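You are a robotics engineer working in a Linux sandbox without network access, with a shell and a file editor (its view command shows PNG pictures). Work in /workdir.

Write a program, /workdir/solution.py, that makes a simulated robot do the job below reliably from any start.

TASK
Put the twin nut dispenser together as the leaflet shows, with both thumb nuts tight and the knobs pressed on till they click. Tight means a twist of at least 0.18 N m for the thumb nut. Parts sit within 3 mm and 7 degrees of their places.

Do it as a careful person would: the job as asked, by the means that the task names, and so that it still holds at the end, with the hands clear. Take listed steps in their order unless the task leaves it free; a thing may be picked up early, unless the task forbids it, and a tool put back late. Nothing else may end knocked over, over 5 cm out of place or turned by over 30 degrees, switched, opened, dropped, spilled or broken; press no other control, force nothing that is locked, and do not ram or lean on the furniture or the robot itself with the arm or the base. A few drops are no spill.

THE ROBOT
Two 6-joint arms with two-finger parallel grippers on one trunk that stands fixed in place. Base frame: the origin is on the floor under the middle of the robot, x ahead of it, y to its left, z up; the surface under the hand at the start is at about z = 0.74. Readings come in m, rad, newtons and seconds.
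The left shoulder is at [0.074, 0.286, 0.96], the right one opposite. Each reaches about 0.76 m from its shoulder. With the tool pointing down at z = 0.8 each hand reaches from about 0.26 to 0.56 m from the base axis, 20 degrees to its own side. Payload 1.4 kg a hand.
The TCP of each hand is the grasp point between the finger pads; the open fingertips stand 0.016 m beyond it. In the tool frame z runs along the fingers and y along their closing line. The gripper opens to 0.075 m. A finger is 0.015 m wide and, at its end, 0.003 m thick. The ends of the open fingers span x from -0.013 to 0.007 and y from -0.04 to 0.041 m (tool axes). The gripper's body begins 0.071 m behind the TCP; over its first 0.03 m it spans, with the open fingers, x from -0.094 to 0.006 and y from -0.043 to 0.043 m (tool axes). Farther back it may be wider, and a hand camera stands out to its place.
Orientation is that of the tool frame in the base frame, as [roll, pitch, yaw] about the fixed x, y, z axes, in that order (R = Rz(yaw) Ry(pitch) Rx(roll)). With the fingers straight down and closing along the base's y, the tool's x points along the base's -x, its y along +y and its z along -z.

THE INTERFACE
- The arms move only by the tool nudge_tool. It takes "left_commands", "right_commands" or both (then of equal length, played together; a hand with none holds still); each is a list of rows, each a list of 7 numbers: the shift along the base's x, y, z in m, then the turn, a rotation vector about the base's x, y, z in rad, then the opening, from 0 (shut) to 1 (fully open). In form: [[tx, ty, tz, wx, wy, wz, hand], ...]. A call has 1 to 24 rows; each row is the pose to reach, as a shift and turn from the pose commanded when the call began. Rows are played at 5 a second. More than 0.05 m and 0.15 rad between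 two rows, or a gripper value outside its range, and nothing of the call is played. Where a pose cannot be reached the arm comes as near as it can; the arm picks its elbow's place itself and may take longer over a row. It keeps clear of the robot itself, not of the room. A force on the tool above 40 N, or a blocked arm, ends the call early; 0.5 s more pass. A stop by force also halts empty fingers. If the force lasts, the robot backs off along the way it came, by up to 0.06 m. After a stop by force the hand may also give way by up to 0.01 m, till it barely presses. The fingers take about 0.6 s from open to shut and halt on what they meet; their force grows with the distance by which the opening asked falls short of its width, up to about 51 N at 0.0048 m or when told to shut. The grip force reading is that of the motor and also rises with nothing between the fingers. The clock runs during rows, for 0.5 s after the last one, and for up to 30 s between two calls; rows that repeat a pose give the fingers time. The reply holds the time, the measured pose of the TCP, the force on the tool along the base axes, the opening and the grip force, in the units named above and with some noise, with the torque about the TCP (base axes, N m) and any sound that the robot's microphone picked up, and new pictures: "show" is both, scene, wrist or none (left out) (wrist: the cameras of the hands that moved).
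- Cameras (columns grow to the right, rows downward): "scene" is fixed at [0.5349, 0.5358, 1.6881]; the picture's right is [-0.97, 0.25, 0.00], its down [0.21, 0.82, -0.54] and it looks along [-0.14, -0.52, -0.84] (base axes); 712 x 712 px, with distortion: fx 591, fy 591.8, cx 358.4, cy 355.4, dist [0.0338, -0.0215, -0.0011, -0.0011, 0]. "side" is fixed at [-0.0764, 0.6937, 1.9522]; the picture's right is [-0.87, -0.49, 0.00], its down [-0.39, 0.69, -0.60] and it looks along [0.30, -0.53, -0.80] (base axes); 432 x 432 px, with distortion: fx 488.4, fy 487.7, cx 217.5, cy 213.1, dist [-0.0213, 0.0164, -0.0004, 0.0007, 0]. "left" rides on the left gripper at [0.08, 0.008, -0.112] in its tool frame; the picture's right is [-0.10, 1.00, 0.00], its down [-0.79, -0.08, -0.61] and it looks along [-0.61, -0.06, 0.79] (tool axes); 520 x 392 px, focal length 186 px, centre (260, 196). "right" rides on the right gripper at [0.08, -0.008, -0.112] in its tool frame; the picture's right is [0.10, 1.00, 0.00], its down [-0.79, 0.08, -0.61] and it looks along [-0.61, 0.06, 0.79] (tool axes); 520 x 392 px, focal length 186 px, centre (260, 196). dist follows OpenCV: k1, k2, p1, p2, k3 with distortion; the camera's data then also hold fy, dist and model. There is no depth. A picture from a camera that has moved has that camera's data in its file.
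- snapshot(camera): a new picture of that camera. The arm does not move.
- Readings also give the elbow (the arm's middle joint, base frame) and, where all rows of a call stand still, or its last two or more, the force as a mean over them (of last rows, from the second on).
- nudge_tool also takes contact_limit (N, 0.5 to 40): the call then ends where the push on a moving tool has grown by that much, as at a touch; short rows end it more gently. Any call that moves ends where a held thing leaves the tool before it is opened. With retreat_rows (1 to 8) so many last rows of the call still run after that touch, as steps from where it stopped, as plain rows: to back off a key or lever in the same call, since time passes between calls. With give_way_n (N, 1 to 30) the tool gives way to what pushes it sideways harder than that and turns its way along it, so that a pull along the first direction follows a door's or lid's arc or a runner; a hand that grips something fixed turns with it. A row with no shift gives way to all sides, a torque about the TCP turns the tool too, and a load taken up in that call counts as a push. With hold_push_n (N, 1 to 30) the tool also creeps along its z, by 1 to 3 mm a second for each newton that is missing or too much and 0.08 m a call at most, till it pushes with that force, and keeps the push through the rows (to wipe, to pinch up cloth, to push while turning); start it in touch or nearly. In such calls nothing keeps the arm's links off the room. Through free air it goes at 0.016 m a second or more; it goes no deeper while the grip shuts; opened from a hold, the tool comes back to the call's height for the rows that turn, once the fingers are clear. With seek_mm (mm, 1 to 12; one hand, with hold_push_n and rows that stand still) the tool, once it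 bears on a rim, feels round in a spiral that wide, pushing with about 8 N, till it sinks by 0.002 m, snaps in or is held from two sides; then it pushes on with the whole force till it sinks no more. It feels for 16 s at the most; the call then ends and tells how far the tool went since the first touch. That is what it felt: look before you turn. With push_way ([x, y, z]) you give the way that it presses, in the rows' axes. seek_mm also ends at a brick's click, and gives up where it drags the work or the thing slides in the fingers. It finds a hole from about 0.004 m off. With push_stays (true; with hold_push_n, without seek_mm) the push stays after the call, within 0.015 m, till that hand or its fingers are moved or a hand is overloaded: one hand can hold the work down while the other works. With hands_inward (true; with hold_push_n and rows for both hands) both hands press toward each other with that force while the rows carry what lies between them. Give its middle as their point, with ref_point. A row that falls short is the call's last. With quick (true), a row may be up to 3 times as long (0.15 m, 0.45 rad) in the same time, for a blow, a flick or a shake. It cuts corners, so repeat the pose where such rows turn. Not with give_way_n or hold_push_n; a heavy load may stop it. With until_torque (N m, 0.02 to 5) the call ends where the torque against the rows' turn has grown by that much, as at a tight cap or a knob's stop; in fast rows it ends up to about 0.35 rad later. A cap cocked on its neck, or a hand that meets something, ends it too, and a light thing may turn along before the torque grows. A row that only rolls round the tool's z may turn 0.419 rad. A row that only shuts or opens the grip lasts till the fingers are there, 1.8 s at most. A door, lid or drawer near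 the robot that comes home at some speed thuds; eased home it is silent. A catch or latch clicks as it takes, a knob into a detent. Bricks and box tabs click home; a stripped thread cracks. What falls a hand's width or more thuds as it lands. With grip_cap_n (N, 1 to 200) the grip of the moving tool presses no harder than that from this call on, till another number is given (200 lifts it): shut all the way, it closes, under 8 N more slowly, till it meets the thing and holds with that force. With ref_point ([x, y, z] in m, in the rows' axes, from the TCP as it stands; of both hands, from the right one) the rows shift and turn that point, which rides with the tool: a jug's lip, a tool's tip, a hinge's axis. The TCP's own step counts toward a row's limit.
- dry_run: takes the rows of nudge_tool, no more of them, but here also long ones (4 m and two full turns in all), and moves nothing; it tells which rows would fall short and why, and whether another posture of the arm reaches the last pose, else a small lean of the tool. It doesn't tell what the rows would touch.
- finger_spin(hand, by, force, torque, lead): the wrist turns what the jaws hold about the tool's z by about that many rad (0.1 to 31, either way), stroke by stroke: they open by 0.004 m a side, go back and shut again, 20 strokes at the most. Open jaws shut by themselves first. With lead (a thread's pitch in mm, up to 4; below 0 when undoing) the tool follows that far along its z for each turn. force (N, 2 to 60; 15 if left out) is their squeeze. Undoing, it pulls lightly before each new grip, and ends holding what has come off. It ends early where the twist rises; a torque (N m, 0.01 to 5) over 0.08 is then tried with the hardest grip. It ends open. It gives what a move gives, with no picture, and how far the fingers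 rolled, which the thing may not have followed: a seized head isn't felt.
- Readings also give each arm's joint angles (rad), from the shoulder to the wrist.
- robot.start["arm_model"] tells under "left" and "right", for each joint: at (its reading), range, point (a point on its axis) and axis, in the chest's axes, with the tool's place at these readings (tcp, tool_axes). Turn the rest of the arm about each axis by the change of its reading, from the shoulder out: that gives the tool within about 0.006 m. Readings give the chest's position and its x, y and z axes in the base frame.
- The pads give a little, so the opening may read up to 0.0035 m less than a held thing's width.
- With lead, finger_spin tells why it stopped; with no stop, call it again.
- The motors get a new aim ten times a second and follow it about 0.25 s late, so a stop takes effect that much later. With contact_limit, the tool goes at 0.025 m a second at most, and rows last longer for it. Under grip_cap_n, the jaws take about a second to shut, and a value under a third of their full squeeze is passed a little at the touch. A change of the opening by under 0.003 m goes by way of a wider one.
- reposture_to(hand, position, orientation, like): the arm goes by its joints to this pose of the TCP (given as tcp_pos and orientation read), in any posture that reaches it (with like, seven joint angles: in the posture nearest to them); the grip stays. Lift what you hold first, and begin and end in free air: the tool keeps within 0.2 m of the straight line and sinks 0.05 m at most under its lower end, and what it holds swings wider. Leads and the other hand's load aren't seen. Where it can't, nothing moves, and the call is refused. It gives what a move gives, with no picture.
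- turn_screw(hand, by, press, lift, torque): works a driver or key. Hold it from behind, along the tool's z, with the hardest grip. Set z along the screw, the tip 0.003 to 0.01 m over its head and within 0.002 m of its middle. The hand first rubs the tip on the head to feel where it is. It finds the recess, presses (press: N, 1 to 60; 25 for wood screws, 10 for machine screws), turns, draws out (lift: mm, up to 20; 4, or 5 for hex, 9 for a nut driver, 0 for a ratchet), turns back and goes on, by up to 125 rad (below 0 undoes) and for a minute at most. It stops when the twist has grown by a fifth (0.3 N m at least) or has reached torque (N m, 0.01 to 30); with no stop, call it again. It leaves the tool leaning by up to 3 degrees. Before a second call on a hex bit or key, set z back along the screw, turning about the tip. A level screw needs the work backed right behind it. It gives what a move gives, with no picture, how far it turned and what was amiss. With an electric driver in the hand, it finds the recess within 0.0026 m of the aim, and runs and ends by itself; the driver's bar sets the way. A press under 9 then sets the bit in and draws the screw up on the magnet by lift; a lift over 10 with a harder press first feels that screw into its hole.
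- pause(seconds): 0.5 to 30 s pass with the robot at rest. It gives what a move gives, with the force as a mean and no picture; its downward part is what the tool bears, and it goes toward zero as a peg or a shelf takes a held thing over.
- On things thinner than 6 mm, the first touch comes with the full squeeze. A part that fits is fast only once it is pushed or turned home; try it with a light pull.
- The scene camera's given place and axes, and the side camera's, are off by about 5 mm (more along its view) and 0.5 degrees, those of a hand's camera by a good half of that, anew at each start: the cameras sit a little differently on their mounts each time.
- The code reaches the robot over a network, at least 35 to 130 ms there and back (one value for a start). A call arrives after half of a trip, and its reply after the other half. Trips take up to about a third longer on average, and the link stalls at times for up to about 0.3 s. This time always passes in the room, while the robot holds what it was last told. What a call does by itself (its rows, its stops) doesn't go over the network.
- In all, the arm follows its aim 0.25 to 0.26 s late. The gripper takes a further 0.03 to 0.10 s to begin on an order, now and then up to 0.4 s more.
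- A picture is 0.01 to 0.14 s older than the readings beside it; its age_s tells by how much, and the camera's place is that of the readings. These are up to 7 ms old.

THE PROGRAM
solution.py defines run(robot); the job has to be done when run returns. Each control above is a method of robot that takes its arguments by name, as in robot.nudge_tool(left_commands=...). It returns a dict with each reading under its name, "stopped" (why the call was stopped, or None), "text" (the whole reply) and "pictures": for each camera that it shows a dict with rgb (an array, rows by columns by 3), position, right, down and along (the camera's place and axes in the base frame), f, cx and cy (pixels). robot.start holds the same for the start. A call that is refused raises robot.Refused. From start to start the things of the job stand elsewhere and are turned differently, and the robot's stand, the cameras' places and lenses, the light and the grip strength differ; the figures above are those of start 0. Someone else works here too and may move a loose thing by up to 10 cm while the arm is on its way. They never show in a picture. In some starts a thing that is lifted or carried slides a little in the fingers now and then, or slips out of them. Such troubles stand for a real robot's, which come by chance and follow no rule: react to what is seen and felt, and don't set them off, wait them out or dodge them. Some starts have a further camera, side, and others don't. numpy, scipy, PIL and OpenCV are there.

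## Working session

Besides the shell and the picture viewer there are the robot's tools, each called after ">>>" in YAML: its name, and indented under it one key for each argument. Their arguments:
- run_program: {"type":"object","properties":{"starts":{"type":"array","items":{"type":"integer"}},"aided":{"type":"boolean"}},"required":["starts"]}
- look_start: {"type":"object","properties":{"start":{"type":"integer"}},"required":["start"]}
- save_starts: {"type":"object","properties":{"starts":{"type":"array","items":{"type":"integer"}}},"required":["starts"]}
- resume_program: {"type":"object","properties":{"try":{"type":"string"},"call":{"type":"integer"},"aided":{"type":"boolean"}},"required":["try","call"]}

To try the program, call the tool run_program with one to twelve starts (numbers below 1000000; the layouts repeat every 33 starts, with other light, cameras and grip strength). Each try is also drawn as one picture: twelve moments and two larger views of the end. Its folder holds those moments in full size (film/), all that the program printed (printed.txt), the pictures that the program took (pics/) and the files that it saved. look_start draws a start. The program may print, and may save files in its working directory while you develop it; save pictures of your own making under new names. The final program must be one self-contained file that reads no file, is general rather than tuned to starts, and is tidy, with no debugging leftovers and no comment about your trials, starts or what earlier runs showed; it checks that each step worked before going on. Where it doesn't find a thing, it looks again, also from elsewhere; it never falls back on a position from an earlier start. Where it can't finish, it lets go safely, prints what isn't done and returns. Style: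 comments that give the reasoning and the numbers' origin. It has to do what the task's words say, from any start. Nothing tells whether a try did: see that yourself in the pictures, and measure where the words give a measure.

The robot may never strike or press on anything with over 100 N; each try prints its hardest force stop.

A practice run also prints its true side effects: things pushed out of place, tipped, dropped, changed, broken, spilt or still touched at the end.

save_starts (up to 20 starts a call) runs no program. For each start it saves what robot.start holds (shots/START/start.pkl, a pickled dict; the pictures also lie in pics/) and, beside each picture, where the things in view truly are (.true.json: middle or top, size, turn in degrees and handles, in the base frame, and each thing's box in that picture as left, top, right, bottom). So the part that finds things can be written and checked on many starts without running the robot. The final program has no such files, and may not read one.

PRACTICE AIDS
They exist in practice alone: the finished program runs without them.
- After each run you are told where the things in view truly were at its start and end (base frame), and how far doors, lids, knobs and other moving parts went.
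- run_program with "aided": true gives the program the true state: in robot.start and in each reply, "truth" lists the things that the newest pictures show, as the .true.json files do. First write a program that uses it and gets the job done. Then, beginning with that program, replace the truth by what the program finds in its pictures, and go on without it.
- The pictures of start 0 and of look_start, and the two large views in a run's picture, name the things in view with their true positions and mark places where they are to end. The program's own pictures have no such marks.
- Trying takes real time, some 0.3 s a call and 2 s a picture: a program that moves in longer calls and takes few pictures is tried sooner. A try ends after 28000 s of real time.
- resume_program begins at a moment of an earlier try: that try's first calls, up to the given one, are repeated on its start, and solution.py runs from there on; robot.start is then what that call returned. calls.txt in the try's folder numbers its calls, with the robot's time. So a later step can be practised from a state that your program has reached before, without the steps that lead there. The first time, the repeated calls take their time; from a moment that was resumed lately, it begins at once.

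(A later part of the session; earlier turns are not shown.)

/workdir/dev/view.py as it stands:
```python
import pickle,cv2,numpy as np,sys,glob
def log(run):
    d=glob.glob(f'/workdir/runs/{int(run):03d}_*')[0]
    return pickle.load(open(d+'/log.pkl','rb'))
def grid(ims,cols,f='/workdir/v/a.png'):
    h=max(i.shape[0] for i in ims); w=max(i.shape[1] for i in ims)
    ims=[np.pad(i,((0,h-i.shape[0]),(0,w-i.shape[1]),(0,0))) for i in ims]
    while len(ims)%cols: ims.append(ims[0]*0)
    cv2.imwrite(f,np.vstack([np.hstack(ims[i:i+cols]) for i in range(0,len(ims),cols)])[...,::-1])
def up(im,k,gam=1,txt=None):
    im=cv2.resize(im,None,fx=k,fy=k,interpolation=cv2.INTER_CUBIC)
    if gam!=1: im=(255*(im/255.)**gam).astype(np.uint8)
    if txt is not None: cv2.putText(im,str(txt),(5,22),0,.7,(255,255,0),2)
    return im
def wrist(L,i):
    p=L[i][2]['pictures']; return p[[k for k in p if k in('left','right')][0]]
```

```bash
cd /workdir; cat src/40_world.py src/50_plan.py src/60_motion.py
```

```text
# ------------------------------------------------------------------ the robot's picture of the room

class World:
    def __init__(self, start):
        self.belief = Belief()
        self.arms = {name: self.belief.add(Arm(name, start), Arm.PRIOR) for name in ("left", "right")}
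        self.cameras, self.woods, self.bodies = {}, {}, []
        for arm in self.arms.values():
            self.drift(arm, np.inf)

    def drift(self, arm, way):
        """After the tool has gone this way (m), less is known of its wobble."""
        kept = np.exp(-way / 0.15)
        slot = slice(arm.slot.start + 15, arm.slot.stop)
        P = self.belief.P
        P[slot] *= kept
        P[:, slot] *= kept
        P[slot, slot] += np.diag(Arm.WOBBLE ** 2 * (1 - kept ** 2))
        arm.errors[15:] *= kept

    def read(self, reply):
        for arm in self.arms.values():
            before = arm.told
            arm.read(reply)
            step = difference(arm.told, before)
            self.drift(arm, norm(step[:3]) + 0.2 * norm(step[3:]))

    def add(self, kind, pose, sd):
        body = self.belief.add(Body(kind, pose), sd)
        self.bodies.append(body)
        return body

    def view(self, name, picture):
        view, arm = View(picture), self.arms.get(name)
        if name not in self.cameras:
            # How far the cameras sit from their told places is given with the robot's description.
            mount = Node(inverse(arm.told) @ view.T, arm) if arm else Node(view.T)
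            self.cameras[name] = self.belief.add(mount, spread(2.7, 0.3) if arm else spread((5, 5, 9), 0.5))
        view.T = self.cameras[name].pose()
        view.blockers = [shape for other in self.arms.values() for shape in other.shapes(other is arm)]
        wood = view.wood_colour()
        if wood is not None:
            self.woods[name] = wood
        view.classify(self.woods.get(name, np.array([165, 153, 122])))
        return view

    def absorb(self, name, picture, chosen=None, fingers=False):
        """Fits the chosen bodies (or all) to a picture; gives the view and their support."""
        view = self.view(name, picture)
        shown = [b for b in self.bodies if self.in_view(view, b)]
        bodies = [b for b in shown if chosen is None or b in chosen]
        if fingers:
            meshes = [kind.mesh for kind in FINGERS]
            own = self.arms[name].fingers()
            view.blockers = [s for s in view.blockers if s[0] not in meshes or norm(s[1][:3, 3] - view.T[:3, 3]) > 0.17]
            bodies += own
        fit = Fit(self.belief, view, self.cameras[name], bodies, [b for b in shown if b not in bodies])
        return view, fit.support

    @staticmethod
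    def in_view(view, body):
        local = apply(inverse(view.T), body.middle())
        size = view.f * body.kind.radius / max(local[2], 0.02)
        return local[2] > -body.kind.radius and size > 7 and view.inside(view.pixels(local), -1.5 * size - 15)


# ------------------------------------------------------------------ keeping clear

# The robot's own deck, pole and the arms' feet, in the base frame.
TRUNK = np.array([(-150, 160, -470, 470, 0, 830), (-100, 0, -50, 50, 830, 1700),
                  (15, 105, 255, 345, 830, 930), (15, 105, -345, -255, 830, 930)]).reshape(-1, 3, 2) * MM


def skin(kind):
    """Points all over a part's boxes, 30 mm apart at the most."""
    return np.vstack([np.stack(np.meshgrid(*[np.linspace(a, b, 2 + int((b - a) / 0.03)) for a, b in box]), -1)
                      .reshape(-1, 3) for box in kind.boxes])


class Room:
    """All that one arm has to keep clear of: the table, the robot, and the bodies but for those left out."""

    def __init__(self, world, arm, without=(), extra=(), other_arm=True):
        self.arm = arm
        placed_kinds = [(b.kind, b.pose()) for b in world.bodies if b not in without and b.root() is not arm]
        boxes = [(T @ frame(box.mean(1)), np.diff(box)[:, 0] / 2, kind.period == 0)
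                 for kind, T in [*placed_kinds, *extra] for box in kind.boxes]
        self.poses, self.halves, self.round = (np.array(x) for x in zip(*boxes))
        self.other = next(a.balls(a.q, a.width) for a in world.arms.values() if a is not arm) if other_arm else None

    def distance(self, points):
        """Distance of each point (last axis x, y, z) from the nearest body or the table."""
        flat = points.reshape(-1, 3)
        least = flat[:, 2] - TABLE
        for T, half, is_round in zip(self.poses, self.halves, self.round):
            extent = abs(T[:3, :3]) @ half + 0.09
            near = np.flatnonzero(np.all(abs(flat - T[:3, 3]) < extent, axis=1))
            if len(near):
                local = (flat[near] - T[:3, 3]) @ T[:3, :3]
                gap = abs(local) - half
                if is_round:
                    gap = np.c_[np.hypot(local[:, 0], local[:, 1]) - half[0], gap[:, 2]]
                outside = np.linalg.norm(np.maximum(gap, 0), axis=1) + np.minimum(gap.max(1), 0)
                least[near] = np.minimum(least[near], outside)
        return least.reshape(points.shape[:-1])

    def clearance(self, q, width, load=None):
        """Free room round the arm at each of the readings q. load is a held part's kind and pose in the tool.
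        The fingers are placed more exactly than the rest, which counts as thicker."""
        centres, radii = self.arm.balls(q, width)
        hand = len(BALLS[1])
        centres, radii = centres[:, hand:], radii[hand:] + 5 * MM * (radii[hand:] > 11.9 * MM)
        if load:
            points = apply(self.arm.tool(q) @ load[1], skin(load[0]))
            centres, radii = np.concatenate([centres, points], 1), np.r_[radii, np.zeros(points.shape[1])]
        free = self.distance(centres)
        for box in TRUNK:
            gap = np.maximum(abs(centres - box.mean(1)) - np.diff(box)[:, 0] / 2, 0)
            free = np.minimum(free, np.linalg.norm(gap, axis=2) - 0.01)
        free = (free - radii).min(1)
        if self.other:
            spots, sizes = (x[self.other[1] > 0.011] for x in self.other)
            squares = (centres ** 2).sum(2)[..., None] - 2 * centres @ spots.T + (spots ** 2).sum(1)
            free = np.minimum(free, (np.sqrt(np.maximum(squares, 0)) - sizes - radii[:, None]).min((1, 2)) - 0.015)
        return free


def strain(q, spare):
    """A cost that grows as an arm nears its full reach or a joint's end, and is infinite beyond."""
    margin = np.minimum(q - LIMITS[:, 0], LIMITS[:, 1] - q).min(-1)
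    cost = 1.5 * ramp(spare, 0.05, 0.008) ** 2 + ramp(margin, 0.3, 0.06) ** 2 + 0.08 * q[..., 5] ** 2
    return np.where((spare > 0.008) & (margin > 0.06) & (abs(q[..., 0]) < 1.9), cost + 0.1 * (q[..., 4] - 1.57) ** 2, np.inf)


def posture_cost(room, poses, shifts, width):
    """The cost of working at each of the tool poses and at these shifts from them."""
    q, spare = room.arm.solve(np.array([shifted(poses, shift) for shift in shifts]))
    cost = strain(q, spare).max(0)
    fit = np.flatnonzero(np.isfinite(cost))
    if len(fit):
        free = room.clearance(q[:, fit].reshape(-1, 6), width).reshape(len(shifts), -1)
        # The fingertips may come near the table, so the poses are judged a little higher up.
        free = free.min(0)
        cost[fit] += np.where(free > 0.5 * MM, 1.5 * ramp(free, 8 * MM, 0) ** 2, np.inf)
    return cost


def between(a, b, step=0.06):
    return np.linspace(a, b, 2 + int(abs(b - a).max() / step))


def route(room, start, goal, width, load=None):
    """Readings to pass on the way from start to goal: the shortest of some detours that keeps 25 mm clear,
    or as much as the two ends allow. Also gives by how much it falls short of that."""
    arm = room.arm

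    def exits(q):
        T = arm.tool(q)
        back = T[:3, 2]
        shifts = [d * way for d in (0.04, 0.09, 0.16) for way in (EZ, -back, (EZ - back) * 0.7, -back * (1, 1, 0))]
        near, spare = arm.solve(np.array([shifted(T, shift) for shift in shifts]))
        raised = [q - (0, a, 0, 0, 0, 0) for a in (0.12, 0.25, 0.45)]
        folded = [np.r_[q[0], a, b, c, np.pi / 2, q[5] * k] for a, b, c in ((-0.2, 1.75, 1.1), (-0.6, 2.2, 1.0)) for k in (1, 0)]
        return [q, *near[np.isfinite(strain(near, spare))], *raised, *folded]

    ends = arm.tool(np.array([start, goal]))[:, :3, 3]
    given = room.clearance(np.array([start, goal]), width, load)

    def shortfall(a, b):
        q = between(a, b)
        away = np.linalg.norm(arm.tool(q)[:, None, :3, 3] - ends, axis=2)
        needed = np.minimum(0.025, (given - 2 * MM + 0.2 * away).min(1))
        return max((needed - room.clearance(q, width, load)).max(), 0)

    def length(a, b):
        return np.max(abs(b - a) * (1.5, 1.5, 1.2, 1, 1, 1)) + 0.2 * norm(b - a)

    outs = [(q, shortfall(start, q)) for q in exits(start)]
    ins = [(q, shortfall(q, goal)) for q in exits(goal)]
    ways = sorted(((length(start, a) + length(a, b) + length(b, goal) + 300 * max(lack_a, lack_b), i, j)
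                   for i, (a, lack_a) in enumerate(outs) for j, (b, lack_b) in enumerate(ins)))
    best = np.inf, None, None
    for cost, i, j in ways:
        if cost >= best[0]:
            break
        lack = shortfall(outs[i][0], ins[j][0])
        if cost + 300 * lack < best[0]:
            best = cost + 300 * lack, [outs[i][0], ins[j][0], goal], max(lack, outs[i][1], ins[j][1])
    return best[1:]


# ------------------------------------------------------------------ grips

class Grip:
    """A way to hold a part: the fingers close to width round the point (x, y), with their tips at height tip
    (mm, the part's axes). The tool leans by tilt toward yaw, which is across the closing line."""

    def __init__(self, tip, width, tilt, yaw=90, x=0, y=0, gap=10, cost=0.0):
        lean = tilt * DEG
        below = 9 * np.cos(lean) + (7.4 if tilt > 0 else 3) * abs(np.sin(lean))
        # The middle of the fingertip's pad is 7 mm beyond the TCP.
        self.T = at(x, y, tip + below) @ hinge(2, yaw * DEG) @ hinge(1, -lean) @ DOWN @ at(1, 0, -7)
        self.width, self.opening = width * MM, min((width + 2 * gap) * MM, OPEN)
        self.tilt, self.cost = tilt, cost + ((tilt - 12) / 45) ** 2


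def leaning(first, last, **how):
    return [Grip(tilt=tilt, **how) for tilt in range(first, last + 1, 6)]


LID_GRIPS = leaning(-6, 66, tip=13.5, width=34) + leaning(-6, 66, tip=13.5, width=12, yaw=0)
TICKET_GRIPS = leaning(0, 66, tip=24, width=54)
GRIPS = {
    CUP: leaning(-6, 60, tip=27, width=54),
    # With a finger in each square hole, the plate hangs in balance and the camera sees both studs.
    PLATE: leaning(-6, 54, tip=2, width=62.4),
    NUT: leaning(0, 54, tip=3.5, width=25.4),
    HOUSING: leaning(-6, 66, tip=44, width=58)
    + [g for x in (-16, 16) for g in leaning(-6, 66, tip=44, width=48, yaw=0, x=x, cost=1)],
    # By the two upper vanes: the lower ones leave the fingers no room in the housing.
    WHEEL: leaning(-6, 54, tip=7, width=21.7, gap=8) + leaning(-6, 54, tip=7, width=21.7, gap=8, yaw=-90),
    KNOB: leaning(-30, 54, tip=3.5, width=29.4),
    HOPPER: leaning(-6, 78, tip=88, width=55.3, yaw=0)
    + leaning(-6, 66, tip=88, width=2.5, x=41.5, gap=12, cost=0.5) + leaning(-6, 66, tip=88, width=2.5, x=-41.5, gap=12, cost=0.5),
    RED_LID: LID_GRIPS, GREEN_LID: LID_GRIPS, RED_TICKET: TICKET_GRIPS, GREEN_TICKET: TICKET_GRIPS}


def likenesses(kind):
    """The turns about its z that leave a part as it was."""
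    return hinge(2, np.arange(0, 2 * np.pi - 0.01, kind.period or 15 * DEG))


def grip_costs(room, kind, pose, shifts, grips, release=False):
    """For each grip, the cost of holding a part that stands at this pose, and the best of its like poses."""
    poses = pose @ likenesses(kind)
    costs = np.full((len(grips), len(poses)), np.inf)
    widths = np.array([min(g.opening, g.width + 0.012) if release else g.opening for g in grips])
    for width in set(widths):
        rows = np.flatnonzero(widths == width)
        tools = np.array([poses @ grips[k].T for k in rows])
        costs[rows] = posture_cost(room, tools.reshape(-1, 4, 4), shifts, width).reshape(len(rows), -1)
    return costs.min(1), poses[costs.argmin(1)]


# ------------------------------------------------------------------ moving

# A shake that dies away leaves each joint at its command, whatever its friction. Elbow against
# shoulder and wrist, so that the tool itself moves little.
SHAKE = np.repeat([1.5, -1.35, 1.2, -1.05, 0.9, -0.7], 2)[:, None] * BAND * (1, 1, -1, 1, 1, 1)


def row_lengths(arm, q, shift, turn):
    """The tool's steps between readings q, in rows that may shift and turn by so much."""
    tools = links(arm.side, q)[5]
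    shifts = np.linalg.norm(np.diff(tools[:, :3, 3], axis=0), axis=1)
    turns = Rotation.from_matrix(tools[1:, :3, :3] @ tools[:-1, :3, :3].transpose(0, 2, 1)).magnitude()
    return np.maximum(shifts / shift, turns / turn)


class Trouble(Exception):
    """A step did not work out."""


class Mover:
    """Moves the arms through readings, and keeps the world's picture up to date."""

    def __init__(self, robot, world):
        self.robot, self.world = robot, world
        self.reply = robot.start

    def call(self, name, **arguments):
        self.reply = getattr(self.robot, name)(**arguments)
        self.world.read(self.reply)
        return self.reply

    def picture(self, camera):
        return self.robot.snapshot(camera=camera)["pictures"][camera]

    @staticmethod
    def rows(arm, commands, openings):
        tools = links(arm.side, np.vstack([arm.command, *commands]))[5]
        steps = np.array([difference(T, tools[0]) for T in tools])
        for before, step in zip(steps, steps[1:]):
            # Past half a turn, the rotation vector has to grow on instead of flipping over.
            if before[3:] @ step[3:] < -4:
                step[3:] *= 1 - 2 * np.pi / norm(step[3:])
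        return np.c_[steps[1:], np.clip(np.broadcast_to(openings, len(commands)) / OPEN, 0, 1)]

    def play(self, arm, commands, openings=None, show="none", **options):
        """Plays joint commands, in as many calls as they need. Gives the last reply."""
        scale = 3 if options.get("quick") else 1
        openings = np.broadcast_to(arm.opening if openings is None else openings, len(commands))
        commands = np.vstack([arm.command, *commands])
        parts = np.ceil(row_lengths(arm, commands, 0.048 * scale, 0.146 * scale) + 1e-9).astype(int)
        commands = np.vstack([np.linspace(a, b, n + 1)[1:] for a, b, n in zip(commands, commands[1:], parts)])
        openings = np.repeat(openings, parts)
        while len(commands):
            rows = self.rows(arm, commands[:24], openings[:24])
            # Rotation vectors lie the farther apart the longer they are.
            long = np.linalg.norm(np.diff(rows[:, 3:6], axis=0), axis=1) > 0.149 * scale
            count = long.argmax() + 1 if long.any() else len(rows)
            if 8 < count < len(commands) < count + 3:
                count -= 3
            self.call("nudge_tool", **{arm.name + "_commands": rows[:count].tolist()},
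                      show=show if count == len(commands) else "none", **options)
            arm.command, arm.opening = commands[count - 1], openings[count - 1]
            commands, openings = commands[count:], openings[count:]
            if self.reply["stopped"]:
                self.resume(arm)
                break
        return self.reply

    def resume(self, arm):
        """A stop makes the measured pose the commanded one."""
        arm.command = arm.q.copy()

    @staticmethod
    def paced(arm, stations, speed):
        """Readings row by row along straight lines between the stations; speed is a share of the most allowed."""
        fine = np.vstack([between(a, b, 0.02) for a, b in zip(stations, stations[1:])])
        steps = np.maximum(row_lengths(arm, fine, 0.036, 0.105), abs(np.diff(fine, axis=0)).max(1) / 0.16)
        time = np.r_[0, np.cumsum(steps / speed + 1e-9)]
        # The first and the last row are the shorter, to ease the arm in and out.
        count = int(np.ceil(time[-1] + (time[-1] > 1.5)))
        weights = np.ones(count)
        weights[[0, -1]] = 0.5 if count > 2 else 1
        ticks = np.cumsum(weights) / weights.sum() * time[-1]
        return np.array([np.interp(ticks, time, joint) for joint in fine.T]).T

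    @staticmethod
    def led(arm, path):
        """Commands for a path of readings: each joint's leads by its friction, in the way that it has to go."""
        commands, place = [], arm.q.copy()
        for q in path:
            moving = abs(q - place) > 1.5e-3
            commands.append(np.where(moving, q + np.sign(q - place) * arm.band, place) + arm.sag)
            place = np.where(moving, q, place)
        return commands

    def follow(self, arm, stations, speed=1.0, hold=1, **options):
        path = self.paced(arm, [arm.q, *stations], speed)
        commands = self.led(arm, path)
        before = np.vstack([arm.q, *path])[-2]
        reply = self.play(arm, commands + commands[-1:] * hold, **options)
        if not reply["stopped"]:
            self.learn(arm, np.sign(path[-1] - before) * (abs(path[-1] - before) > 4e-3))
        return reply

    @staticmethod
    def learn(arm, ways, known=None):
        """A joint that came to rest going one way shows its sag plus or minus its friction."""
        for j in np.flatnonzero(ways if known is None else known):
            h = np.array([1, ways[j]])
            P = arm.doubt[j] + np.diag([(0.12 * BAND[j]) ** 2, (0.08 * BAND[j]) ** 2])
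            gain = P @ h / (h @ P @ h + 2.5e-3 ** 2)
            miss = np.clip(arm.command[j] - arm.q[j] - arm.sag[j] - ways[j] * arm.band[j], -BAND[j], BAND[j])
            arm.sag[j] += gain[0] * miss
            arm.band[j] = np.clip(arm.band[j] + gain[1] * miss, 0.5 * BAND[j], 1.8 * BAND[j])
            arm.doubt[j] = P - np.outer(gain, h @ P)

    def line(self, arm, goal, speed=0.4, **options):
        """Takes the tool straight to a true pose."""
        start = arm.pose()
        step = difference(goal, start)
        poses = np.array([nudged(start, step * t) for t in np.linspace(0, 1, 6)[1:]])
        return self.follow(arm, arm.solve(poses)[0], speed, **options)

    def settle(self, arm, goal, **options):
        """Brings the tool exactly to a true pose nearby."""
        q = arm.solve(goal)[0]
        way = self.paced(arm, [arm.q, q], 0.5)[:-1] + arm.sag
        reply = self.play(arm, [*way, *(q + arm.sag + SHAKE * arm.band / BAND), q + arm.sag], **options)
        if not reply["stopped"]:
            self.learn(arm, np.zeros(6), known=np.ones(6))
        return reply

    def travel(self, arm, goal, opening=None, **options):
        """Takes the tool to a true pose, round all that stands in the way."""
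        load = (arm.held.kind, arm.held.local) if arm.held else None
        width = max(arm.width, opening or 0)
        stations, lack = route(Room(self.world, arm), arm.q, arm.solve(goal)[0], width, load)
        if lack > 0.012:
            raise Trouble("no free way for the %s arm" % arm.name)
        return self.follow(arm, stations, openings=opening, **options)

    def fingers(self, arm, opening, **options):
        return self.play(arm, [arm.command], opening, **options)
```

```bash
cd /workdir; cat src/70_hands.py dev/core.py dev/harness.py dev/ex.py; cat solution.py
```

```text
# ------------------------------------------------------------------ taking and placing parts

def polar(arm, azimuth, radius, height, tilt):
    """A tool pose in front of an arm's foot; the azimuth (degrees) counts away from the other arm."""
    return (frame(arm.foot * (1, 1, 0)) @ hinge(2, -arm.side * azimuth * DEG) @ frame((radius, 0, height))
            @ hinge(1, -tilt * DEG) @ DOWN)


SURVEY = [(-45, 0.30, 1.0, 20), (-20, 0.42, 1.0, 35), (0, 0.24, 0.98, 5), (25, 0.42, 1.0, 35), (60, 0.30, 1.0, 20)]
PARK = 35, 0.2, 1.05, 10


class Seat:
    """Where a part belongs on its parent, and how far it travels there after it could first touch."""

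    def __init__(self, parent, local, entry):
        self.parent, self.local, self.entry = parent, local, entry * MM

    def pose(self):
        return self.parent.pose() @ self.local


class Hands(Mover):
    def look(self, camera, chosen=None, **options):
        """Takes in the last reply's picture from this camera, or else a new one."""
        picture = self.reply.get("pictures", {}).pop(camera, None) or self.picture(camera)
        self.view, support = self.world.absorb(camera, picture, chosen, **options)
        return support

    def both(self, goals, **options):
        """Takes the two arms straight to their goals, high over the table."""
        arms = list(self.world.arms.values())
        ends = [angles(arm.side, goal)[0] for arm, goal in zip(arms, goals)]
        count = max(len(self.paced(arm, [arm.q, q], 1)) for arm, q in zip(arms, ends)) + 1
        commands = [self.led(arm, np.linspace(arm.q, q, count + 1)[1:]) for arm, q in zip(arms, ends)]
        self.call("nudge_tool", **options, **{arm.name + "_commands": self.rows(arm, rows + rows[-1:], OPEN).tolist()
                                              for arm, rows in zip(arms, commands)})
        for arm, rows in zip(arms, commands):
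            arm.command, arm.opening = rows[-1], OPEN

    def use(self, arm):
        """Gets the other arm out of the way."""
        other = next(a for a in self.world.arms.values() if a is not arm)
        if norm(other.pose()[:3, 3] - polar(other, *PARK)[:3, 3]) > 0.05:
            self.travel(other, polar(other, *PARK), hold=0)

    def reach(self, arm, goal, across=2 * MM, along=1.5 * MM, tries=3, axis=EZ):
        """Takes the tool straight to a pose, and corrects what friction has left."""
        for _ in range(tries):
            self.line(arm, goal, hold=0)
            miss = difference(goal, arm.pose())[:3]
            if norm(np.cross(miss, axis)) < across and abs(miss @ axis) < along:
                break

    def hold(self, arm, body, grip, force):
        """Shuts the fingers on a part, which squares itself to them."""
        self.fingers(arm, 0, grip_cap_n=force, show="wrist")
        belief = self.world.belief
        belief.attach(body, arm)
        arm.held = body
        in_tool = body.local[:3, :3]
        slot = body.slot
        free = np.kron(np.eye(2), in_tool.T) @ np.diag(spread((1, 5, 0.3), (4, 1, 8)))
        belief.P[slot, slot] += free @ free.T
        miss = difference(inverse(grip.T), body.local)
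        H = np.zeros_like(belief.P)
        rows = np.kron(np.eye(2), in_tool)[[1, 3, 5]] / spread(0.8, 1.0)[[1, 3, 5], None]
        H[slot, slot] = rows.T @ rows
        belief.P = belief.narrowed(H)
        belief.correct(belief.P[:, slot] @ rows.T @ (miss / spread(0.8, 1.0))[[1, 3, 5]])

    def pick(self, arm, body, grip, pose, force=25):
        body.local = inverse(body.parent.pose()) @ pose if body.parent else pose
        self.use(arm)
        over = max(body.kind.mesh.high[2] - apply(grip.T, (0, 0, 0.016))[2], 0) + 0.022
        self.travel(arm, shifted(body.pose() @ grip.T, over * EZ), grip.opening, show="wrist")
        self.look(arm.name)
        self.reach(arm, body.pose() @ grip.T)
        self.hold(arm, body, grip, force)
        self.look(arm.name)
        self.line(arm, shifted(arm.pose(), 0.03 * EZ), hold=0)

    def aim(self, arm, seat, height):
        """The tool's pose that holds its part this far out of the seat."""
        return seat.pose() @ frame(height * EZ) @ inverse(arm.held.local)

    def offset(self, arm, seat):
        """Where the held part is, seen from its seat."""
        return step_of(inverse(seat.pose()) @ arm.held.pose())

    def align(self, arm, seat, gap=4 * MM):
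        self.travel(arm, self.aim(arm, seat, seat.entry + 0.018), show="wrist")
        self.world.belief.loosen(arm.held, spread(0.7, 1))
        self.look(arm.name)
        for _ in range(2):
            self.reach(arm, self.aim(arm, seat, seat.entry + gap), 1.0 * MM, 2.5 * MM, 5, seat.pose()[:3, 2])
            self.look(arm.name)
            if norm(self.offset(arm, seat)[:2]) < 1.3 * MM:
                break

    def release(self, arm, seat, grip, away=EZ):
        body = arm.held
        self.fingers(arm, min(grip.opening, grip.width + 0.012))
        arm.held = None
        body.parent, body.local = seat.parent, seat.local
        self.world.belief.forget(body, spread(1.2, 1.5))
        self.line(arm, shifted(arm.pose(), 0.045 * away), show="wrist")
        return self.look(arm.name)

    def choose(self, body, seat, grips=None):
        """The arm and grip that best take this part to its seat, with the like poses at both ends."""
        grips = grips or GRIPS[body.kind]
        best = np.inf,
        for arm in self.world.arms.values():
            room = Room(self.world, arm, [body], other_arm=False)
            taking, here = grip_costs(room, body.kind, body.pose(), [0 * EZ, 0.035 * EZ], grips)
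            placing, there = grip_costs(room, body.kind, seat.pose(), [0 * EZ, (seat.entry + 0.018) * seat.pose()[:3, 2]], grips, True)
            total = taking + placing + [g.cost for g in grips]
            k = total.argmin()
            if total[k] < best[0]:
                best = total[k], arm, grips[k], here[k], there[k]
        return best
import sys,glob,os; sys.path.insert(0,'/workdir/dev')
for _f in sorted(glob.glob('/workdir/src/*.py')): exec(compile(open(_f).read(),_f,'exec'))
from view import grid,up,log
from truth import truth
from mont import load
import pickle,time
np.set_printoptions(precision=3,suppress=True,linewidth=170)
KIND={'dispenser stand':STAND,'bridge plate':PLATE,'catch cup':CUP,'wheel housing':HOUSING,'paddle wheel':WHEEL,'hopper':HOPPER,'red hopper lid':RED_LID,'green hopper lid':GREEN_LID,'red price ticket':RED_TICKET,'green price ticket':GREEN_TICKET,'thumb nut':NUT,'wheel knob':KNOB}
def true_bodies(T):
    out=[]
    for t in T:
        k=KIND[t['name']]; x,y,z=t['centre']; yaw=t['yaw']*DEG
        if k is STAND and yaw>0: yaw-=np.pi
        out.append((k,planar(x,y,TABLE+k.rest,yaw)@frame(-k.middle*[1,1,0])))
    return out
def draw(view,bodies,k=2,box=None,gam=.6,txt=None,sup={}):
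    im=up(view.rgb,k,gam); S=[b.shape() for b in bodies]
    for i,b in enumerate(bodies):
        o=Outline(view,*S[i],S[:i]+S[i+1:],spacing=2)
        c=(255,0,255) if sup.get(b,1)>=Fit.GOOD else (255,0,0)
        for p in o.pixel: cv2.circle(im,tuple(np.round(((p+.5)*k-.5)*4).astype(int)),3,c,-1,shift=2)
        if b in sup and len(o.pixel): cv2.putText(im,'%.2f'%sup[b],tuple((o.pixel.min(0)*k).astype(int)),0,.45,(0,0,255),1)
    if box is not None: im=im[max(0,int(box[1]*k)):int(box[3]*k),max(0,int(box[0]*k)):int(box[2]*k)]
    im=im.copy()
    if txt is not None: cv2.putText(im,str(txt),(5,22),0,.7,(255,255,0),2)
    return im
import sys; sys.path.insert(0,'/workdir/dev')
import core, copyreg, traceback
from core import *
def _kind(n): return getattr(core,n)
KN={id(v):k for k,v in vars(core).items() if isinstance(v,Kind)}
copyreg.pickle(Kind,lambda k:(_kind,(KN[id(k)],)) if id(k) in KN else (copyreg._reconstructor,(Kind,object,None),k.__dict__))
def pack(r):
    r=dict(r)
    if r.get('pictures'): r['pictures']={c:{**p,'rgb':cv2.imencode('.png',np.ascontiguousarray(p['rgb']))[1]} for c,p in r['pictures'].items()}
    return r
def unpack(r):
    r=dict(r)
    if r.get('pictures'): r['pictures']={c:{**p,'rgb':cv2.imdecode(p['rgb'],1)} for c,p in r['pictures'].items()}
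    return r
class Logged:
    def __init__(s,robot): s.r=robot; s.start=robot.start; s.Refused=robot.Refused; s.n=0; s.f=open('calls.pkl','wb'); s.truth={}; s.t=0; s.note('start',{},robot.start)
    def note(s,name,k,r):
        pickle.dump((s.n,name,k,pack(r)),s.f); s.f.flush()
        if 'time_s' in r: s.last=r; s.t=r['time_s']; s.nl=s.n
        if r.get('truth'): s.truth=r['truth']
        if r.get('stopped'): print('  STOP',s.n,r['stopped'])
        for l in r.get('text','').split('\n'):
            if 'sound' in l or 'heard' in l or 'click' in l: print('  ',s.n,l)
    def __getattr__(s,name):
        def f(**k):
            t0=time.time(); r=getattr(s.r,name)(**k); r['wall']=time.time()-t0; s.n+=1; s.note(name,k,r); return r
        return f
def folder(run):
    a,_,b=str(run).partition('_'); return glob.glob(f'/workdir/runs/{int(a):03d}_'+(f'start{b}' if b else '*'))[0]
def calls(run):
    f=open(folder(run)+'/calls.pkl','rb'); out={}
    try:
        while 1: n,name,k,r=pickle.load(f); out[n if name!='start' else -1]=(name,k,r)
    except EOFError: return out
def key(r): return '%.1f_%.4f_%.4f'%(r['time_s'],r['left_tcp_pos'][0],r['right_tcp_pos'][0])
def checkpoint(job,name=''):
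    d={k:v for k,v in vars(job).items() if k not in('robot','view','reply')}
    pickle.dump((job.robot.nl,d),open('ck_%s_%03d.pkl'%(key(job.robot.last),job.robot.nl),'wb')); print('== checkpoint',name,'call',job.robot.nl,'t',job.robot.t)
def restore(job,robot):
    val=lambda k:np.array(list(map(float,k.split('_')[:3])))*[.01,1,1]
    f=min(sorted(glob.glob('/workdir/runs/*/ck_*.pkl'))[::-1],key=lambda f:norm(val(f.split('ck_')[1])-val(key(robot.start)))); print('restore',f,key(robot.start))
    robot.n,d=pickle.load(open(f,'rb')); vars(job).update(d); job.reply=dict(robot.start,pictures={}); job.robot=robot; job.world.read(robot.start)
def things(robot):
    t=robot.truth
    return t['things'] if isinstance(t,dict) else t
def ckpt(run,n):
    return pickle.load(open(glob.glob(folder(run)+f'/ck_*_{n:03d}.pkl')[0],'rb'))[1]
from harness import *
U=np.array([1e3]*3+[1/DEG]*3)
class X(Hands):
    def look(s,camera,chosen=None,**o):
        sup=super().look(camera,chosen,**o)
        cv2.imwrite('v%03d_%s.jpg'%(s.robot.n,camera),draw(s.view,s.world.bodies,2,txt=s.robot.n,sup=sup)[...,::-1])
        pickle.dump((s.robot.n,camera,s.view.T,s.view.blockers and [(a.name,a.q,a.width,a.errors) for a in s.world.arms.values()],[(b.kind.name,b.pose(),b.slot.start,sup.get(b)) for b in s.world.bodies]),open('looks.pkl','ab'))
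        bad=[b.kind.name for b,x in sup.items() if x<Fit.GOOD and (b.kind is STAND or b.parent)]
        if bad: print('  look',s.robot.n,'poor:',bad)
        if getattr(s,'seat',None) and camera in s.world.arms and s.world.arms[camera].held: s.report(s.world.arms[camera])
        return sup
    def true(s,b):
        c=[t for t in things(s.robot) if KIND.get(t['name']) is b.kind and norm(np.array(t['centre'])-b.middle())<.03]
        return c[0] if c else None
    def report(s,arm,txt=''):
        b=arm.held; o=s.offset(arm,s.seat); t,ts=s.true(b),s.true(s.stand); msg=''
        if t and ts:
            TS=true_bodies([ts])[0][1]; e=apply(inverse(s.stand.pose()),b.middle())-apply(inverse(TS),t['centre'])
            msg=' est-true %s tilt %s'%((e*1e3).round(1),t['tilt'])
        print('  ',s.robot.n,txt,b.kind.name,'off',(o*U).round(1),msg)
        if t and ts and getattr(s,'aid',0) and norm(e)>1.2*MM:
            b.local=shifted(b.local,-b.parent.pose()[:3,:3].T@s.stand.pose()[:3,:3]@e*.8)
    def of(s,kind): return sorted([b for b in s.world.bodies if b.kind is kind],key=lambda b:-b.pose()[1,3])
def begin(robot,st=None):
    robot=Logged(robot); j=X(robot,World(robot.start))
    if robot.start['time_s']>0: restore(j,robot); return j
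    w=j.world
    for k,T in true_bodies(truth(st)): w.add(k,T,spread((3,3,.2),(.1,.1,3)))
    j.stand=j.of(STAND)[0]
    for c in('scene','left','right'): j.look(c,fingers=c in w.arms)
    L,R=w.arms.values()
    for i in range(5):
        j.both([polar(L,*SURVEY[i]),polar(R,*SURVEY[4-i])],show='wrist')
        for c in w.arms: j.look(c,fingers=True)
    checkpoint(j,'survey'); return j
def fetch(j,b,seat,grips=None,force=25):
    c,arm,g,here,there=j.choose(b,seat,grips); print(b.kind.name,arm.name,'tilt',g.tilt,'w',g.width,'cost %.1f'%c)
    seat.local=inverse(seat.parent.pose())@there; j.seat=None
    j.pick(arm,b,g,here,force); print('   width',arm.width,'force',j.reply[arm.name+'_grasp_force'],'in hand',(difference(b.local,inverse(g.T))*U).round(1))
    j.seat=seat; j.grip=g; j.arm=arm
    j.align(arm,seat); return arm,g
def lower(j,h,speed=.15,**k):
    j.line(j.arm,j.aim(j.arm,j.seat,h),speed,show='wrist',**k); print('   force',j.reply[j.arm.name+'_wrist_force']); j.look(j.arm.name)

def fine(j,arm,goal,tol=1.0*MM,tries=5,point=None):
    for i in range(tries):
        j.line(arm,goal,hold=0); e=difference(goal,arm.pose()); print('     fine',(e*U).round(1))
        if norm(e[:2])<tol and abs(e[2])<2*MM: break
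def state(j,arm,txt=''):
    r=j.reply; n=arm.name
    print('  ',j.robot.n,txt,'t',r['time_s'],'wall %.1f'%r.get('wall',0),'F',r[n+'_wrist_force'],'M',r[n+'_moment'],'w',r[n+'_width'],'g',r[n+'_grasp_force'],'lag',((arm.command-arm.q)*1e3).round().astype(int))
def tr(j,b):
    t=j.true(b); return t and (t['centre'],t['yaw'],t['tilt'])
def sweep(j,arm,nut_pose,grips,most=14):
    room=Room(j.world,arm,[j.nut],other_arm=False); best=(0,)
    yaws=-np.arange(48)*15*DEG
    for g in grips:
        poses=nut_pose@hinge(2,yaws)@g.T
        c=posture_cost(room,poses,[0*EZ],g.opening); q=arm.solve(poses)[0]
        ok=(c<2.5); smooth=np.r_[abs(np.diff(q,axis=0)).max(1)<.5,False]
        for i in range(24):
            k=i
            while ok[i] and smooth[k] and ok[k+1] and k-i<most: k+=1
            v=k-i-g.tilt/12
            if v>best[0]: best=v,g,yaws[i],yaws[k]
    return best

def which(robot):
    T=robot.start['truth']; T=T['things'] if isinstance(T,dict) else T
    return max(range(33),key=lambda s:sum(any(t['name']==u['name'] and norm(np.array(t['centre'])-u['centre'])<.002 for u in truth(s)) for t in T))
import sys; sys.path.insert(0,'/workdir/dev')
from ex import *
def run(robot):
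    st=which(robot); robot=Logged(robot); j=X(robot,World(robot.start)); L,R=A=list(j.world.arms.values())
    j.both([polar(L,-20,.5,.95,30),polar(R,-10,.42,.95,20)])
    def go(d,n=1,hold=0):
        rows={}
        for a in A:
            c=[a.command+d*(k+1)/n for k in range(n)]; c+=c[-1:]*hold; rows[a.name+'_commands']=j.rows(a,c,OPEN).tolist(); a.command=c[-1]
        j.call('nudge_tool',**rows)
    D=np.array([1,1,1,-1,1,1.])*1e-3
    if st==0:
        for s,n in (1,2),(-1,2),(1,8),(-1,8):
            go(s*D*80,n)
            for k in range(4): go(0*D)
            go(0*D,1,12)
    if st==2:
        go(D*60,4)
        for k in range(14): go(D*3)
        for k in range(26): go(-D*4)
    if st==3:
        go(D*60,4)
        for k in range(14): go(D*10)
        for k in range(20): go(-D*10)
    if st==9:
        go(D*60,4)
        for s in (1,1,1,-1,-1,-1,1,1,-1,-1,1,-1,1,-1,1,-1): go(s*D*60,3,2)
```

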